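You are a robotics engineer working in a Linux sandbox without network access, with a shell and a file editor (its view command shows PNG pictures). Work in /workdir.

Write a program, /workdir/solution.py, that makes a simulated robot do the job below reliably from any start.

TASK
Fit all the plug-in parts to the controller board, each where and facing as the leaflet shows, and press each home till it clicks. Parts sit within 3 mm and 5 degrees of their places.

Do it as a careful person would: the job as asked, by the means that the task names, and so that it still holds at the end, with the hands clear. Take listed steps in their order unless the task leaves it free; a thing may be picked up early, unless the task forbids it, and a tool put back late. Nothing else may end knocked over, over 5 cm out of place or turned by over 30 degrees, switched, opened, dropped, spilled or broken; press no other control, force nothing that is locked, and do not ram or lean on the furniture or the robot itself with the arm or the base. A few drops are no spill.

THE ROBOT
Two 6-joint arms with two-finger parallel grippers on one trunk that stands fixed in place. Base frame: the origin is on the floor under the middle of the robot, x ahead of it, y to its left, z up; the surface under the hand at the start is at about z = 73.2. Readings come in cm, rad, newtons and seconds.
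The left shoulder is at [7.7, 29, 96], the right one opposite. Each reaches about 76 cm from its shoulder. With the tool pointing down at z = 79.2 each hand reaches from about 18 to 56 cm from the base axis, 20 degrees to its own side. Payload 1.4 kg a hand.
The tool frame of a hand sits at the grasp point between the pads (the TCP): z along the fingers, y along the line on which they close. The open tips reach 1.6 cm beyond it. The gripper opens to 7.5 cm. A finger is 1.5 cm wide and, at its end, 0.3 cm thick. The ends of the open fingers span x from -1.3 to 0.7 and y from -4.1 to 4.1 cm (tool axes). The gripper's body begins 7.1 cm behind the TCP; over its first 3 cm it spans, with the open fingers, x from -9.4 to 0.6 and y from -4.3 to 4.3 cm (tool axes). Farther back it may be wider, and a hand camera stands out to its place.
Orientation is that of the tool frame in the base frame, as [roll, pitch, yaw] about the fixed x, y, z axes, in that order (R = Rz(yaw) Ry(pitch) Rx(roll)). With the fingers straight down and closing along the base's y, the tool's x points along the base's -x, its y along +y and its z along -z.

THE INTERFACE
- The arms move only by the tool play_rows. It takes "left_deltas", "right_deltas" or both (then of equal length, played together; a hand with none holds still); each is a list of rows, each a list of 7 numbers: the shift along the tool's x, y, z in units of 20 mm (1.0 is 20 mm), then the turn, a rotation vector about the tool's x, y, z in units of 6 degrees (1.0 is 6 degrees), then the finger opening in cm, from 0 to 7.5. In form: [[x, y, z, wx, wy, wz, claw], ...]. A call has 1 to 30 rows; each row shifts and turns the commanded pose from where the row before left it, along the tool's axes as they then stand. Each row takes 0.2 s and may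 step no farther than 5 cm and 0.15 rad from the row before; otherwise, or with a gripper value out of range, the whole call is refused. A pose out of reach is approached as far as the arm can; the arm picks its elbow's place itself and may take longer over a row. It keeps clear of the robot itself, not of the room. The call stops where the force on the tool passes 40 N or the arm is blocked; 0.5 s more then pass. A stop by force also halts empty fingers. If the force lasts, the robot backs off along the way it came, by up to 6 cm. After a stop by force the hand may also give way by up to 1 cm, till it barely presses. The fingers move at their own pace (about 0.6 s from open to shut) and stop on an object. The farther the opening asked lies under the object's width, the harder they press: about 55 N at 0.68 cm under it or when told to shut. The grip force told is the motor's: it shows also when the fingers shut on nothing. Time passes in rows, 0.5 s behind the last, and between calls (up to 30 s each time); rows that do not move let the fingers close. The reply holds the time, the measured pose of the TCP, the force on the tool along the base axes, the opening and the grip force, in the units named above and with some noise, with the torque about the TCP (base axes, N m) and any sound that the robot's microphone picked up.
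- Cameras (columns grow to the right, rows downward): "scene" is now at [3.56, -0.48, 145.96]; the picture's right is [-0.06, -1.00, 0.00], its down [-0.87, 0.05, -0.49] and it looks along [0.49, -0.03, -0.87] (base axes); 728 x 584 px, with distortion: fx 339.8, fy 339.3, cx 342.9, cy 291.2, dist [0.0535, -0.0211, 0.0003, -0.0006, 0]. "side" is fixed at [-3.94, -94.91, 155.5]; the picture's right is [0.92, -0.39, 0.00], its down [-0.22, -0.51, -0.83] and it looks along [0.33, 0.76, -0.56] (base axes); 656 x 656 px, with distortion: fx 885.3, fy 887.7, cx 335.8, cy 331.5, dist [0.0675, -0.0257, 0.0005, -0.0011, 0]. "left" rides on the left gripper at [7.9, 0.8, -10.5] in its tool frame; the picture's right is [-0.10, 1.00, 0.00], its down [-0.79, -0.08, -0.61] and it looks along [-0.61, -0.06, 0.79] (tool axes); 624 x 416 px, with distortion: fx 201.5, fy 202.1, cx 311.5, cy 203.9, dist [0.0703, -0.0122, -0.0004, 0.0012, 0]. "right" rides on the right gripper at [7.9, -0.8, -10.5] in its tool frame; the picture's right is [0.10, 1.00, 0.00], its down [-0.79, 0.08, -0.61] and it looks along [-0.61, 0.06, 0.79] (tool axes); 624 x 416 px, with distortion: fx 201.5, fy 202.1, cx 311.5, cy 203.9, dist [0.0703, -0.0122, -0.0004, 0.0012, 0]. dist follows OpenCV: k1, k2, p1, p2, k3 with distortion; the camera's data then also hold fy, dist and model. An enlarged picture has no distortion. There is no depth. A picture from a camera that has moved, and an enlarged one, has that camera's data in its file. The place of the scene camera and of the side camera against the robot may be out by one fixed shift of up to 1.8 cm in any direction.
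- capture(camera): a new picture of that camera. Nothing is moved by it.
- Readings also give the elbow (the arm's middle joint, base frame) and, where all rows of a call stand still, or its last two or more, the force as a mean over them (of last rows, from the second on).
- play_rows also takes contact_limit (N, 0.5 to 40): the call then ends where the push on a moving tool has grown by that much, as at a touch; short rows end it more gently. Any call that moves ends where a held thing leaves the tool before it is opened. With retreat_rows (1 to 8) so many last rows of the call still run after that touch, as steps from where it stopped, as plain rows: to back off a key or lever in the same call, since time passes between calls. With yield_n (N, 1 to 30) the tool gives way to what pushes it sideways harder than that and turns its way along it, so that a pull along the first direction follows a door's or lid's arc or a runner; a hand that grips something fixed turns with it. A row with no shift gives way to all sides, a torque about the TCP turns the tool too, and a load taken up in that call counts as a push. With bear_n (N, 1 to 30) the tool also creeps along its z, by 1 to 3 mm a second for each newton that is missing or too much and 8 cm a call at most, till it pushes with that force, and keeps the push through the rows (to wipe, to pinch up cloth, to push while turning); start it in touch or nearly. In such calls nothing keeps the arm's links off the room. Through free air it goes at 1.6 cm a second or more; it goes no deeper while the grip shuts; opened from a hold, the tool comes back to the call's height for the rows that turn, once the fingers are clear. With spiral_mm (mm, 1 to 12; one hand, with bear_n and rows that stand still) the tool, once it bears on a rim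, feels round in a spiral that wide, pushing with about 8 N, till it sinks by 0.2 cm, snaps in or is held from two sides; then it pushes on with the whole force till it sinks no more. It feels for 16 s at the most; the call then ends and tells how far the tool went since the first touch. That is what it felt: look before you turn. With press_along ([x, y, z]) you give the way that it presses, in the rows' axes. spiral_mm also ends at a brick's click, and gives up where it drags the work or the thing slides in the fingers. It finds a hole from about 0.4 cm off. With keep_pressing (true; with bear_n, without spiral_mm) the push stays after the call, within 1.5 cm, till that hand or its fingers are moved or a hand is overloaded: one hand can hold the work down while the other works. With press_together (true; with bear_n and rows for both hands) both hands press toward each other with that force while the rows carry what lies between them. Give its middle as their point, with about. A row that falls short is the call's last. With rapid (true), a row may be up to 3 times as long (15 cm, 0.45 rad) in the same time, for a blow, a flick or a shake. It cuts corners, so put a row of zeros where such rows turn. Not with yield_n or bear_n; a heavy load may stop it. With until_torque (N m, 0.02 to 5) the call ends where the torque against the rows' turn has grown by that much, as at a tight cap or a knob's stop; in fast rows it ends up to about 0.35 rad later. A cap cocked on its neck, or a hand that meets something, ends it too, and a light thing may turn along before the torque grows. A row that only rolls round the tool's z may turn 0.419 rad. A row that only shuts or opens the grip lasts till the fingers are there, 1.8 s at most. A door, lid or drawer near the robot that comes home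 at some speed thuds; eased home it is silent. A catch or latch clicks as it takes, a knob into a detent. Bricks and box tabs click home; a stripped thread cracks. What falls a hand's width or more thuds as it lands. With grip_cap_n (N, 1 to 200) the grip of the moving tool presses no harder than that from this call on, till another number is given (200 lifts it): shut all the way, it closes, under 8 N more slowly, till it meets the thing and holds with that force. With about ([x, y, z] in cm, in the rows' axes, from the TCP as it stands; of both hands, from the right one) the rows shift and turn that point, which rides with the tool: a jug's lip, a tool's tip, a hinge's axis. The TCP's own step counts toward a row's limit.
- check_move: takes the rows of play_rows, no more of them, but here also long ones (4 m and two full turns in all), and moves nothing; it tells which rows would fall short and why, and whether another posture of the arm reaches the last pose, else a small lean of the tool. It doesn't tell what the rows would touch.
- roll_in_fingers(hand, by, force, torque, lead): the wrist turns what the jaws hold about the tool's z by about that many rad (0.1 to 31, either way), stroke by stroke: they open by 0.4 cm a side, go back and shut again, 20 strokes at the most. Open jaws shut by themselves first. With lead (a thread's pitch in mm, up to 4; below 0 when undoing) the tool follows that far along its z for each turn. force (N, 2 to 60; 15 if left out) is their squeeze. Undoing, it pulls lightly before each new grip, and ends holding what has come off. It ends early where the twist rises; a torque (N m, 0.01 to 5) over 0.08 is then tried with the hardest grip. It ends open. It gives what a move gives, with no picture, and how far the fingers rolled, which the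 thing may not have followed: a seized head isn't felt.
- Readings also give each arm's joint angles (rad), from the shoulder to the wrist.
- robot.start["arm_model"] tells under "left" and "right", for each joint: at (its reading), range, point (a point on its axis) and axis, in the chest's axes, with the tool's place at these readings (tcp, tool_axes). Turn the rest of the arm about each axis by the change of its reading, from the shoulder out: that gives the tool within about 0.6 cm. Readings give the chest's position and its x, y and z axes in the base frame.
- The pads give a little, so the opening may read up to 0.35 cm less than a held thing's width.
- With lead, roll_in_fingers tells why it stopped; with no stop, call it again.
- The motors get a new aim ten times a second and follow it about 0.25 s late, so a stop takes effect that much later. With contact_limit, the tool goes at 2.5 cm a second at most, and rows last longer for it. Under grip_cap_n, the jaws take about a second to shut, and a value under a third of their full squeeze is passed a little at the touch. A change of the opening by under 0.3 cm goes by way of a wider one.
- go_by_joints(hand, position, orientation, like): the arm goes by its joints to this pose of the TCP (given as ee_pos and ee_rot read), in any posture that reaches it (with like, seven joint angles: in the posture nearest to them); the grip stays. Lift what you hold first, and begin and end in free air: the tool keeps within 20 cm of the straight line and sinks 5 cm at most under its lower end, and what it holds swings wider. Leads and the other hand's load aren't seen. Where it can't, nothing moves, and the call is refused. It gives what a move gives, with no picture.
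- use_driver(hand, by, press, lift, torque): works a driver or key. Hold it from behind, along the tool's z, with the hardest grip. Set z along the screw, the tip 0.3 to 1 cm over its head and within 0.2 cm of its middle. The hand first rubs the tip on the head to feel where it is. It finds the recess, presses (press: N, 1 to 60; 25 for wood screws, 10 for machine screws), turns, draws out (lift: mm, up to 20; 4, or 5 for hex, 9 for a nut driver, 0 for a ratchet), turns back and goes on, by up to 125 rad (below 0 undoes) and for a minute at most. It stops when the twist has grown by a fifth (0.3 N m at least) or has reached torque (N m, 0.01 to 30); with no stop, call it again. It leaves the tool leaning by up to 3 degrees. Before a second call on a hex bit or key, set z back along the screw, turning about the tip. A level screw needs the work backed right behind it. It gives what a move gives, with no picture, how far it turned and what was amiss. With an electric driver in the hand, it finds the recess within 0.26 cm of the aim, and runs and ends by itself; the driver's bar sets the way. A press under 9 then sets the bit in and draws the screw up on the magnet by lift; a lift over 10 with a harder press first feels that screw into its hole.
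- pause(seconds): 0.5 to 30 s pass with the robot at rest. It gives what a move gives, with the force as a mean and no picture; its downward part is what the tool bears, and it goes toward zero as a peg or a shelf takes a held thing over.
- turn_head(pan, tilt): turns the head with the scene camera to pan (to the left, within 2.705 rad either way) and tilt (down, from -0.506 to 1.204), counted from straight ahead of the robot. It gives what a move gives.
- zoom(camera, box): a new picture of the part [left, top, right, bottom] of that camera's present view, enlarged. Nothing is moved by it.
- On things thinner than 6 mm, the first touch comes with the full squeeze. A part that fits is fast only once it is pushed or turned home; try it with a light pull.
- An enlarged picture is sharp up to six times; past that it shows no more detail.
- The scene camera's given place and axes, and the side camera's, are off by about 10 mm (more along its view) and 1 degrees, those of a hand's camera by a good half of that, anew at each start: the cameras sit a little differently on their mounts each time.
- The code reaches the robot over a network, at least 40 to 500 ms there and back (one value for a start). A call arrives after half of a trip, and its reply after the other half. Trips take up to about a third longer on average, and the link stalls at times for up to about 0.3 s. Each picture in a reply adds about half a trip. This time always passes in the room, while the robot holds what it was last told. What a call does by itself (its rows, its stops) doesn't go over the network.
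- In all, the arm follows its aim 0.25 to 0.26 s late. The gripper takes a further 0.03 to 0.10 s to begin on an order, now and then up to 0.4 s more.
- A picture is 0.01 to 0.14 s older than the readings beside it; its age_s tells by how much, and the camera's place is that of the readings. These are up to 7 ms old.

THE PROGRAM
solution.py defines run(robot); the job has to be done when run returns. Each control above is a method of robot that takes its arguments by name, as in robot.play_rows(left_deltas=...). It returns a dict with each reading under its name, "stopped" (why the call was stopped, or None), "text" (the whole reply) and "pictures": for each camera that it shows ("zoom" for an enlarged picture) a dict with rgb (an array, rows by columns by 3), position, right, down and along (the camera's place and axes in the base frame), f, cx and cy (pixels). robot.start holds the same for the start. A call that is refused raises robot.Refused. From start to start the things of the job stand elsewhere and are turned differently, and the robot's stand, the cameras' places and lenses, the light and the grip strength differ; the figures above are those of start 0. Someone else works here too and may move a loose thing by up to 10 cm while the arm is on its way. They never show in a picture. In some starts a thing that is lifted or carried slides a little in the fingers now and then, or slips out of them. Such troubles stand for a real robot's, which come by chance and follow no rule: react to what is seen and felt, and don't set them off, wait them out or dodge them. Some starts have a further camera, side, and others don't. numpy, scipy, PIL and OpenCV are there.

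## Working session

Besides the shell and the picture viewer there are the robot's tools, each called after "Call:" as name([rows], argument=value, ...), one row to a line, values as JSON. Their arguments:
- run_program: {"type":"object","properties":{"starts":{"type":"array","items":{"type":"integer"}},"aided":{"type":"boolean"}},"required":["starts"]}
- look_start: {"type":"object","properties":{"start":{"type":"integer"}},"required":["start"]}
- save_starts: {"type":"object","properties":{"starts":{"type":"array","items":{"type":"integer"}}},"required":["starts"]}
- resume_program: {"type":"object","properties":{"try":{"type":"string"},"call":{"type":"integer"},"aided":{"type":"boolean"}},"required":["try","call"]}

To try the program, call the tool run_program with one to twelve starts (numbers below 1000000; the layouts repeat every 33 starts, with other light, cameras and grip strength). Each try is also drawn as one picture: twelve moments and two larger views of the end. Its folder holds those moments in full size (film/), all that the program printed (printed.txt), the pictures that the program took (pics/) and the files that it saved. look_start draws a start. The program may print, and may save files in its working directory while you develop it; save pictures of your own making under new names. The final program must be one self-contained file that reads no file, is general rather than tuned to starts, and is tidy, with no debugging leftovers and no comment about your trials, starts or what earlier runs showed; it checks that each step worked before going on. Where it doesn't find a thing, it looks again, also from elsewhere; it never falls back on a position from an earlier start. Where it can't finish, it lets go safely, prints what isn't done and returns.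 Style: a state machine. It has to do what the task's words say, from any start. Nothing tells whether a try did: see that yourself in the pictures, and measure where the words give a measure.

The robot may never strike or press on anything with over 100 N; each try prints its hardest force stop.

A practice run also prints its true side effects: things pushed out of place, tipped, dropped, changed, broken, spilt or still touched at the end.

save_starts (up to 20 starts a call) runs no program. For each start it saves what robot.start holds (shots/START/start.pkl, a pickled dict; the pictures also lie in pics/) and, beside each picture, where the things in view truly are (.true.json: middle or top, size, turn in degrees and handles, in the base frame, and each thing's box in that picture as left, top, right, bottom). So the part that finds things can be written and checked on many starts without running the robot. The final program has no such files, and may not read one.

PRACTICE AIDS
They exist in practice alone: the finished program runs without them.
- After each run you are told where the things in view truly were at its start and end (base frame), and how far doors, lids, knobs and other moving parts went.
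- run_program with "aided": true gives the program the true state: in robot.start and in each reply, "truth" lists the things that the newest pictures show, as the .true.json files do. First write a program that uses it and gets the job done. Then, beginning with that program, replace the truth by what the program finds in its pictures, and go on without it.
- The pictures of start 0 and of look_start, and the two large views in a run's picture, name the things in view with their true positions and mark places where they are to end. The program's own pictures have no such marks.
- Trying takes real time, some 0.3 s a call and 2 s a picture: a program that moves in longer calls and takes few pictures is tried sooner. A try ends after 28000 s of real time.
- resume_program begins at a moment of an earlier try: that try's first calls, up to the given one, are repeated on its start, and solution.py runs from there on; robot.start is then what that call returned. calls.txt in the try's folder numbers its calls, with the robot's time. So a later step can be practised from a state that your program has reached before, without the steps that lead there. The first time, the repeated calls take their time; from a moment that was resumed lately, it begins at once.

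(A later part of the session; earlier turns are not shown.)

View /workdir/tmp/m.jpg

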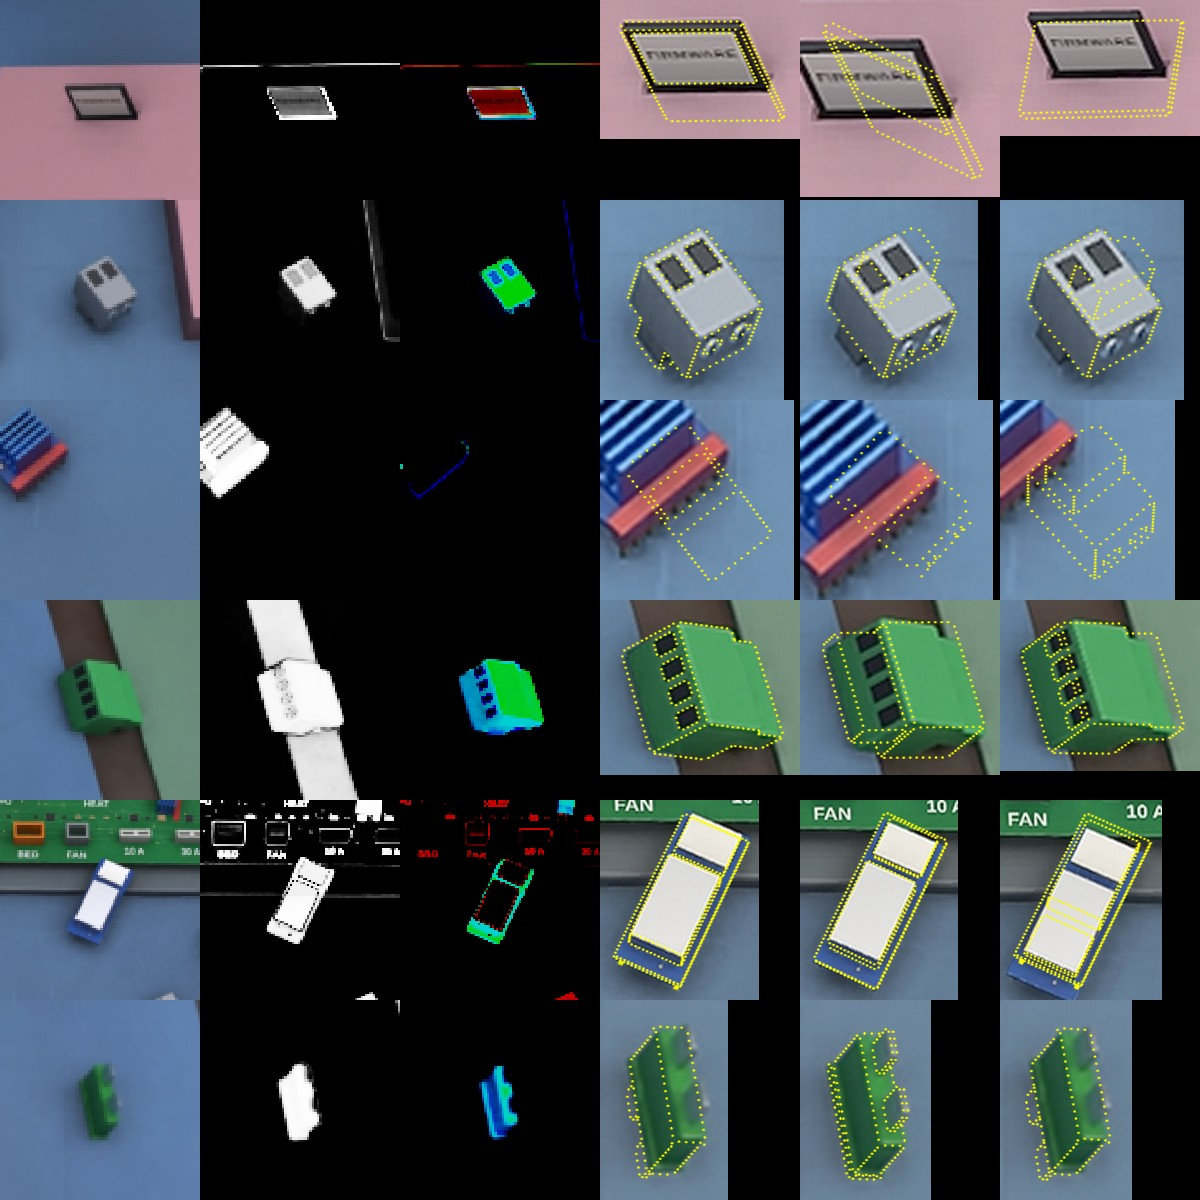

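```bash
cd /workdir; ls; wc -l src/*.py
```

```text
crop.py
dump.py
f1.py
k1.py
k2.py
k3.py
k4.py
kin_test.py
mb.py
mb2.py
mh.py
mont.py
mp.py
pics
runs
shots
solution.py
src
start0
stats.py
t1.py
t2.py
t3.py
t4.py
t5.py
t6.py
tmp
  281 src/arms.py
   59 src/devlib.py
   18 src/devs.py
   55 src/exp2.py
   46 src/explib.py
  192 src/finder.py
  165 src/geom.py
  166 src/scene.py
  165 src/things.py
  304 src/vision.py
 1451 total
```

```bash
cd /workdir; cat src/geom.py src/vision.py
```

```text
import math

import cv2
import numpy as np
from scipy.spatial import ConvexHull
from scipy.spatial.transform import Rotation

# ---------------------------------------------------------------- poses (4 x 4, cm)

def unit(v):
    v = np.asarray(v, float)
    return v / max(np.linalg.norm(v), 1e-12)


def dot(a, b):
    return np.einsum("...i,...i->...", a, b)


def rot(v):
    return cv2.Rodrigues(np.asarray(v, float))[0]


def rotvec(R):
    return Rotation.from_matrix(R[:3, :3]).as_rotvec()


def rx(a):
    c, s = math.cos(a), math.sin(a)
    return np.array([[1, 0, 0], [0, c, -s], [0, s, c]], float)


def ry(a):
    c, s = math.cos(a), math.sin(a)
    return np.array([[c, 0, s], [0, 1, 0], [-s, 0, c]], float)


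def rz(a):
    c, s = math.cos(a), math.sin(a)
    return np.array([[c, -s, 0], [s, c, 0], [0, 0, 1]], float)


def pose(R=None, p=(0, 0, 0)):
    T = np.eye(4)
    if R is not None:
        T[:3, :3] = R
    T[:3, 3] = p
    return T


def inv(T):
    return pose(T[:3, :3].T, -T[:3, :3].T @ T[:3, 3])


def apply(T, P):
    return np.asarray(P, float) @ T[:3, :3].T + T[:3, 3]


def shifted(T, d):
    return pose(T[:3, :3], T[:3, 3] + np.asarray(d, float))


def turned(T, v, about):
    """T turned by the rotation vector v about a point, both in T's parent frame."""
    R = rot(v)
    return pose(R @ T[:3, :3], R @ (T[:3, 3] - about) + about)


def angle_between(A, B):
    return math.acos(min(1.0, max(-1.0, (np.sum(A[:3, :3] * B[:3, :3]) - 1) / 2)))


def blend(A, B, s):
    R = A[:3, :3] @ rot(s * rotvec(A[:3, :3].T @ B[:3, :3]))
    return pose(R, (1 - s) * A[:3, 3] + s * B[:3, 3])


def wrap(a):
    return (a + math.pi) % (2 * math.pi) - math.pi


def skew(v):
    return np.array([[0, -v[2], v[1]], [v[2], 0, -v[0]], [-v[1], v[0], 0]], float)


# ---------------------------------------------------------------- arm kinematics

SIDE = {"left": 1, "right": -1}
JOINT_LOW = np.array([-2.583, -1.536, 0.035, -1.536, -1.536, -2.059])
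JOINT_HIGH = np.array([3.019, 2.059, 3.054, 1.536, 1.536, 2.059])
UPPER_ARM = 26.4
FOREARM = math.hypot(6.0, 24.5)
FOREARM_BEND = math.atan2(-6.0, 24.5)
WRIST_LINK = 7.4
WRIST_TO_TCP = np.array([4.4, 0.0, 16.64])
SHOULDER_Z = 96.0


def joints_of(reply, hand):
    q = np.array(reply[hand + "_joint angles"], float)[[0, 1, 3, 4, 5, 6]]
    q[4] -= math.pi / 2
    return q


def arm_chain(hand, q):
    """The tool's pose, and a point on and the axis of each of the six joints."""
    s = -SIDE[hand]
    base = np.array([6.0, -30.0 * s, SHOULDER_Z])
    H = rz(s * q[0])
    out, across = H[:, 0], H[:, 1]
    up = np.array([0.0, 0.0, 1.0])

    def link(length, a):
        return length * (math.sin(a) * out + math.cos(a) * up)

    shoulder = base + 2.0 * out
    elbow = shoulder + link(UPPER_ARM, q[1])
    knuckle = elbow + link(FOREARM, q[1] + q[2] + FOREARM_BEND)
    pitch = q[1] + q[2] + q[3]
    wrist = knuckle + link(WRIST_LINK, pitch)
    R4 = H @ ry(pitch)
    R = R4 @ rx(s * q[4]) @ rz(s * q[5])
    points = np.array([base, shoulder, elbow, knuckle, wrist, wrist])
    axes = np.array([s * up, across, across, across, s * R4[:, 0], s * R[:, 2]])
    return pose(R, wrist + R @ WRIST_TO_TCP), points, axes


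def forward(hand, q):
    return arm_chain(hand, q)[0]


def inverse(hand, T):
    """Joint angles (elbow up) for a tool pose, limits not checked; None when too far or near."""
    s = -SIDE[hand]
    R = T[:3, :3]
    w = T[:3, 3] - R @ WRIST_TO_TCP - (6.0, -30.0 * s, SHOULDER_Z)
    heading = math.atan2(w[1], w[0])
    M = rz(-heading) @ R
    pitch = math.atan2(M[0, 2], M[2, 2]) % (2 * math.pi)
    r = math.hypot(w[0], w[1]) - 2.0 - WRIST_LINK * math.sin(pitch)
    z = w[2] - WRIST_LINK * math.cos(pitch)
    c = (r * r + z * z - UPPER_ARM ** 2 - FOREARM ** 2) / (2 * UPPER_ARM * FOREARM)
    if abs(c) > 1:
        return None
    bend = math.acos(c)
    q1 = math.atan2(r, z) - math.atan2(FOREARM * math.sin(bend), UPPER_ARM + FOREARM * c)
    q2 = bend - FOREARM_BEND
    return np.array([s * heading, q1, q2, wrap(pitch - q1 - q2),
                     s * math.asin(max(-1.0, min(1.0, -M[1, 2]))), s * math.atan2(M[1, 0], M[1, 1])])


def joint_margin(q):
    """How far (rad) the joints are from their limits and the elbow from being stretched."""
    if q is None:
        return -1.0
    return min(np.min(q - JOINT_LOW), np.min(JOINT_HIGH - q), 0.5 * (q[2] + FOREARM_BEND - 0.2))


def read_pose(reply, hand):
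    return pose(Rotation.from_euler("xyz", reply[hand + "_ee_rot"]).as_matrix(), reply[hand + "_ee_pos"])


def tool_frame(z, y):
    z = unit(z)
    y = unit(y - np.dot(y, z) * z)
    return np.column_stack([np.cross(y, z), y, z])
from geom import *

# ---------------------------------------------------------------- box models and their fit to pictures

# Material: colour (RGB) of an upper face in ordinary light, darkest and brightest share of it that is to be expected.
MATERIALS = {
    "blue": ((32, 66, 142), 0.3, 1.6), "purple": ((82, 44, 130), 0.3, 1.6),
    "red": ((190, 50, 46), 0.28, 1.4), "yellow": ((214, 175, 45), 0.3, 1.35),
    "orange": ((222, 123, 50), 0.3, 1.35), "green": ((60, 148, 80), 0.26, 1.5),
    "grey": ((146, 149, 159), 0.3, 1.4), "white": ((205, 205, 206), 0.3, 1.4),
    "black": ((44, 44, 48), 0.2, 1.9), "gold": ((105, 90, 48), 0.25, 2.0),
    "silver": ((160, 160, 164), 0.3, 1.7), "pcb": ((42, 110, 65), 0.35, 1.6),
    "steel": ((84, 92, 103), 0.35, 1.6), "pink": ((189, 137, 151), 0.35, 1.3),
}
MATERIAL_INDEX = {name: i for i, name in enumerate(MATERIALS)}
COLOURS = np.array([m[0] for m in MATERIALS.values()], np.float32)
SHADES = np.array([m[1:] for m in MATERIALS.values()], np.float32)
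GREY = np.full(3, 1 / 3, np.float32)
CORNERS = np.array([(i, j, k) for i in (0, 1) for j in (0, 1) for k in (0, 1)], float)


def tint_misfit(rgb, colour, shade, sheen=0.38):
    """How far colours are from what a colour can look like in shade or with some sheen; 1 is doubtful."""
    level, own_level = rgb @ GREY, colour @ GREY + 1e-3
    tint, own_tint = rgb - level[..., None], colour - own_level[..., None]
    plain = level / own_level
    by_tint = dot(tint, own_tint) / (dot(own_tint, own_tint) + 1e-3)
    rest = tint - np.clip(by_tint, (1 - sheen) * plain, 1.2 * plain)[..., None] * own_tint
    off_level = np.log((plain + 0.02) / np.clip(plain + 0.02, shade[..., 0], shade[..., 1])) / 0.25
    return np.sqrt(dot(rest, rest) / (0.13 * level + 5.0) ** 2 + off_level ** 2)


def colour_misfit(rgb, material):
    return tint_misfit(rgb, COLOURS[material], SHADES[material])


class Picture:
    """An undistorted picture with its camera's told pose T."""

    def __init__(self, rgb, f, cx, cy, T):
        self.rgb, self.f, self.c, self.T = rgb, f, np.array([cx, cy], float), T
        self.size = np.array(rgb.shape[1::-1])
        self.blockers = []
        self.balance(1.0)

    def balance(self, gains):
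        self.image = cv2.GaussianBlur(self.rgb * np.float32(gains), (0, 0), 0.7)
        self.backdrop = None

    @classmethod
    def of(cls, p):
        axes = Rotation.from_matrix(np.column_stack([p["right"], p["down"], p["along"]])).as_matrix()
        return cls(np.ascontiguousarray(p["rgb"]), p["f"], p["cx"], p["cy"], pose(axes, p["position"]))

    def project(self, P):
        return self.c + self.f * P[..., :2] / np.maximum(P[..., 2:], 0.5)

    def rays(self, uv):
        return np.concatenate([(uv - self.c) / self.f, np.ones(uv.shape[:-1] + (1,))], -1)

    def inside(self, uv, margin=0.0):
        return np.all((uv >= margin) & (uv <= self.size - 1 - margin), axis=-1)

    def sample(self, uv):
        flat = uv.reshape(len(uv), -1, 2).astype(np.float32)
        got = cv2.remap(self.image, flat, None, cv2.INTER_LINEAR, borderMode=cv2.BORDER_REPLICATE)
        return got.reshape(uv.shape[:-1] + (3,))

    def hidden(self, P):
        """Which points (camera frame) lie behind one of the blockers."""
        out = np.zeros(len(P), bool)
        for blocker, C in self.blockers:
            out |= blocker.depths(C, P / P[:, 2:]) < P[:, 2] - 0.06
        return out


class Model:
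    """A rigid thing of boxes: (x0, x1, y0, y1, z0, z1, material[, weight of its edges])."""

    def __init__(self, boxes):
        spans = np.array([b[:6] for b in boxes], float).reshape(-1, 3, 2)
        self.lo, self.hi = spans.min(2), spans.max(2)
        self.material = np.array([MATERIAL_INDEX[b[6]] for b in boxes])
        self.weight = np.array([b[7] if len(b) > 7 else 1.0 for b in boxes])
        self.low, self.high = self.lo.min(0), self.hi.max(0)
        self.centre = (self.low + self.high) / 2
        self.radius = np.linalg.norm(self.high - self.low) / 2
        self.corners = (self.lo[:, None] + CORNERS * (self.hi - self.lo)[:, None]).reshape(-1, 3)
        self.outline = self.low + CORNERS * (self.high - self.low)
        self.sampled = {}

    def cast(self, C, rays):
        """Depth, box and face (0..5) that each camera ray meets first; C is the model's pose in the camera."""
        if len(rays) > 8000:
            return tuple(map(np.concatenate, zip(self.cast(C, rays[:8000]), self.cast(C, rays[8000:]))))
        origin = inv(C)[:3, 3].astype(np.float32)
        d = (rays @ C[:3, :3]).astype(np.float32)
        step = 1 / np.where(np.abs(d) < 1e-7, np.float32(1e-7), d)
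        lo, hi = self.lo.astype(np.float32) - origin, self.hi.astype(np.float32) - origin
        near, far, entries = None, None, []
        for k in range(3):
            a, b = step[:, k, None] * lo[:, k], step[:, k, None] * hi[:, k]
            entries.append(np.minimum(a, b))
            near = entries[k] if k == 0 else np.maximum(near, entries[k])
            far = np.maximum(a, b) if k == 0 else np.minimum(far, np.maximum(a, b))
        near = np.where((near < far) & (near > 0), near, np.inf)
        box = near.argmin(1)
        rows = np.arange(len(d))
        depth = near[rows, box]
        axis = np.argmax([e[rows, box] for e in entries], axis=0)
        return depth, np.where(np.isfinite(depth), box, -1), 2 * axis + (d[rows, axis] < 0)

    def depths(self, C, rays):
        return self.cast(C, rays)[0]

    def edge_points(self, spacing):
        """Points along all box edges: box, place in the box (0..1 each way) and the edge's axis."""
        key = round(2 * math.log2(spacing))
        if key not in self.sampled:
            box, place, axis = [], [], []
            for i in np.flatnonzero(self.weight > 0):
                for a in range(3):
                    n = int((self.hi[i, a] - self.lo[i, a]) / 2 ** (key / 2) + 0.3)
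                    if n:
                        p = np.repeat(CORNERS[CORNERS[:, a] == 0], n, axis=0)
                        p[:, a] = np.tile((np.arange(n) + 0.75) / (n + 0.5), 4)
                        box.append(np.full(4 * n, i))
                        place.append(p)
                        axis.append(np.full(4 * n, a))
            self.sampled[key] = tuple(np.concatenate(x) for x in (box, place, axis))
        return self.sampled[key]

    def points(self, box, place):
        return self.lo[box] + place * (self.hi[box] - self.lo[box])


class Edges:
    """The points of a model's edges that a picture should show, with the materials on their two sides."""

    def __init__(self, model, picture, C, pixels=5.0):
        distance = max(apply(C, model.centre)[2], 5.0)
        box, place, axis = model.edge_points(pixels * distance / picture.f)
        P = model.points(box, place)
        eye = inv(C)[:3, 3]
        facing = np.where(place == 0, eye < P, np.where(place == 1, eye > P, False)).any(1)
        Q = apply(C, P)
        keep = facing & (Q[:, 2] > 3) & picture.inside(picture.project(Q), 4)
        keep[keep] = ~picture.hidden(Q[keep])
        box, place, axis, P, Q = box[keep], place[keep], axis[keep], P[keep], Q[keep]
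        uv = picture.project(Q)
        normal = edge_normals(picture, C, Q, axis)
        (da, ba, fa), (db, bb, fb) = (model.cast(C, picture.rays(uv + s * normal * 0.0015 * picture.f / distance))
                                      for s in (-1, 1))
        ma, mb = np.where(ba >= 0, model.material[ba], -1), np.where(bb >= 0, model.material[bb], -1)
        seen = np.abs(np.minimum(da, db) - Q[:, 2]) < 0.025
        seen &= (ma != mb) | (fa != fb)
        seen &= np.abs((C[:3, :3].T[axis] * Q).sum(1)) < 0.97 * np.linalg.norm(Q, axis=1)
        self.box, self.place, self.axis, self.P = box[seen], place[seen], axis[seen], P[seen]
        self.sides = np.column_stack([ma, mb])[seen]
        self.faces = np.column_stack([fa, fb])[seen]
        self.weight = model.weight[self.box] * np.where(ma == mb, 0.5, 1.0)[seen]

    def search(self, picture, C, reach):
        """Where each point's edge lies in the picture: pixels, normals and how clear the find is (0..1)."""
        Q = apply(C, self.P)
        uv, normal = picture.project(Q), edge_normals(picture, C, Q, self.axis)
        n = int(math.ceil(reach)) + 1
        steps = np.arange(-n - 2, n + 3, dtype=np.float32)
        line = uv[:, None] + steps[:, None] * normal[:, None]
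        along = 1.2 * normal[:, None, ::-1] * (1, -1)
        rgb = (picture.sample(line) + picture.sample(line + along) + picture.sample(line - along)) / 3
        slope = np.linalg.norm(rgb[:, 3:-1] - rgb[:, 1:-3], axis=2)
        score = slope / (slope + 0.1 * rgb[:, 2:-2].mean(2) + 8.0)
        for side, colours in enumerate((rgb[:, :-4], rgb[:, 4:])):
            material = self.sides[:, side, None]
            fits = 1 / (1 + (colour_misfit(colours, np.maximum(material, 0)) / 1.5) ** 2)
            score *= np.where(material >= 0, 0.1 + 0.9 * fits, 0.8)
        expected = COLOURS[self.sides[:, 1]] - COLOURS[self.sides[:, 0]]
        known = (self.sides >= 0).all(1) & (self.sides[:, 0] != self.sides[:, 1])
        against = np.einsum("ksc,kc->ks", rgb[:, 3:-1] - rgb[:, 1:-3], expected) < 0
        score = np.where(known[:, None] & against, 0.4 * score, score)[:, 1:-1]
        peak = (slope[:, 1:-1] >= slope[:, :-2]) & (slope[:, 1:-1] > slope[:, 2:])
        offsets = steps[3:-3]
        best = np.argmax(score * peak * np.exp(-0.7 * (offsets / reach) ** 2), axis=1)
        rows = np.arange(len(uv))
        a, b, c = (slope[rows, best + k] for k in range(3))
        shift = offsets[best] + np.clip(0.5 * (a - c) / np.minimum(a - 2 * b + c, -1e-6), -0.5, 0.5)
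        return uv + shift[:, None] * normal, normal, (score * peak)[rows, best]


def edge_normals(picture, C, Q, axis):
    t = picture.project(Q + 0.01 * C[:3, :3].T[axis]) - picture.project(Q)
    t /= np.linalg.norm(t, axis=1, keepdims=True) + 1e-12
    return t[:, ::-1] * (1, -1)


def edge_system(picture, Q, found, normal, pivot):
    """Pixel misses along the normals, and their change with a turn about the pivot and a shift (camera axes)."""
    miss = ((found - picture.project(Q)) * normal).sum(1)
    g = np.column_stack([normal, -(normal * Q[:, :2]).sum(1) / Q[:, 2]]) * (picture.f / Q[:, 2:])
    return miss, np.hstack([np.cross(Q - pivot, g), g])


class Fit:
    """A fitted pose T, its information matrix (turn about the model's centre, shift) and the share of edges met."""

    def __init__(self, T, information, support, count):
        self.T, self.information, self.support, self.count = T, information, support, count


def fit(model, views, T, reaches=(8, 5, 3, 2, 2), prior=None, pixels=5.0):
    """Fit the pose T of a model to views: (picture, its camera's pose). prior is (pose, information matrix)."""
    views = [(picture, inv(camera)) for picture, camera in views]
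    H, support, count, edges, placed = np.zeros((6, 6)), 0.0, 0, None, None
    for reach in reaches:
        if placed is None or angle_between(placed, T) > 0.04 or np.linalg.norm(placed[:3, 3] - T[:3, 3]) > 0.25:
            edges, placed = [Edges(model, picture, V @ T, pixels) for picture, V in views], T
        used = [(picture, V, e, e.search(picture, V @ T, reach)) for (picture, V), e in zip(views, edges) if len(e.P)]
        count = sum(len(e.P) for e in edges)
        if count < 8:
            return Fit(T, np.zeros((6, 6)), 0.0, count)
        for scale in (reach * 0.6, reach * 0.35, reach * 0.25):
            centre = apply(T, model.centre)
            H, b, met, total = np.zeros((6, 6)), np.zeros(6), 0.0, 0.0
            for picture, V, e, (found, normal, clear) in used:
                miss, J = edge_system(picture, apply(V @ T, e.P), found, normal, apply(V, centre))
                J = np.hstack([J[:, :3] @ V[:3, :3], J[:, 3:] @ V[:3, :3]])
                w = e.weight * clear / (1 + (miss / max(scale, 0.6)) ** 2) ** 2
                H += J.T @ (J * w[:, None]) * 0.5
                b += J.T @ (miss * w) * 0.5
                met += np.sum(e.weight * np.minimum(clear / 0.3, 1) / (1 + (miss / 1.2) ** 4))
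                total += e.weight.sum()
            support = met / total
            A = H + np.diag([3.0, 3.0, 3.0, 1.0, 1.0, 1.0])
            if prior is not None:
                A = A + prior[1]
                b = b + prior[1] @ pose_error(prior[0], T, model.centre)
            step = np.linalg.solve(A, b)
            T = shifted(turned(T, step[:3], centre), step[3:])
    return Fit(T, H, support, count)


def pose_error(goal, T, point):
    """The turn about a point of T's own and the shift of that point that take T to the goal."""
    return np.concatenate([rotvec(goal[:3, :3] @ T[:3, :3].T), apply(goal, point) - apply(T, point)])


def information(turn, shift):
    return np.diag(1 / np.concatenate([np.broadcast_to(turn, 3), np.broadcast_to(shift, 3)]) ** 2)


def best_shift(model, picture, C, radius, pixels=5.0):
    """C turned about the camera so that the model's edges meet the picture's best, within radius pixels."""
    e = Edges(model, picture, C, pixels)
    if len(e.P) < 8:
        return C
    Q = apply(C, e.P)
    uv, normal = picture.project(Q), edge_normals(picture, C, Q, e.axis)
    shrink = 2 if radius > 12 else 1
    lo = np.maximum(uv.min(0) - radius - 6, 0).astype(int)
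    hi = np.minimum(uv.max(0) + radius + 7, picture.size).astype(int)
    image = cv2.GaussianBlur(picture.image[lo[1]:hi[1], lo[0]:hi[0]], (0, 0), 0.5 * shrink)[::shrink, ::shrink]
    gx, gy = (cv2.Sobel(image, cv2.CV_32F, 1 - k, k) / 4 for k in (0, 1))
    floor = 0.12 * image.mean(2) + 10
    r = int(radius / shrink)
    pad = r + 3
    maps = []
    for k in range(8):
        g = np.linalg.norm(gx * math.cos(k * math.pi / 8) + gy * math.sin(k * math.pi / 8), axis=2)
        full = np.sqrt((gx ** 2 + gy ** 2).sum(2)) + 1e-3
        maps.append(np.pad(cv2.blur(g / (g + floor) * (g / full) ** 3, (2, 2)), pad))
    likely = {m: np.pad(0.15 + 0.85 / (1 + (colour_misfit(image, m) / 1.5) ** 2), pad)
              for m in np.unique(e.sides[e.sides >= 0])}
    total = np.zeros((2 * r + 1, 2 * r + 1), np.float32)
    direction = np.round(np.arctan2(normal[:, 1], normal[:, 0]) / (math.pi / 8)).astype(int) % 8

    def window(a, p):
        x, y = np.round((p - lo) / shrink).astype(int) + 3
        return a[y:y + 2 * r + 1, x:x + 2 * r + 1]

    for i in np.linspace(0, len(uv) - 1, min(len(uv), 700)).astype(int):
        s = e.weight[i] * window(maps[direction[i]], uv[i])
        for side, sign in enumerate((-1, 1)):
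            if e.sides[i, side] >= 0:
                s = s * window(likely[e.sides[i, side]], uv[i] + 2.5 * sign * normal[i])
        total += s
    y, x = np.unravel_index(np.argmax(total), total.shape)
    middle = uv.mean(0)
    a, b = (unit(picture.rays(p)) for p in (middle, middle + shrink * np.array([x - r, y - r])))
    return turned(C, np.cross(a, b), np.zeros(3))


def find_near(model, picture, C, radius, turns=(0.0,), prior=None, pixels=5.0):
    """The best fit around a roughly known pose C in the camera, tried at several turns about the line of sight."""
    best = None
    for angle in turns:
        centre = apply(C, model.centre)
        start = best_shift(model, picture, turned(C, angle * unit(centre), centre), radius, pixels)
        first = min(12.0, max(3.0, 0.06 * model.radius * picture.f / centre[2]))
        got = fit(model, [(picture, np.eye(4))], start, (first, 0.7 * first, 0.5 * first, 2.5, 2, 2),
                  None if prior is None else (start, prior), pixels)
        if best is None or got.support > best.support:
            best = got
    return best
```

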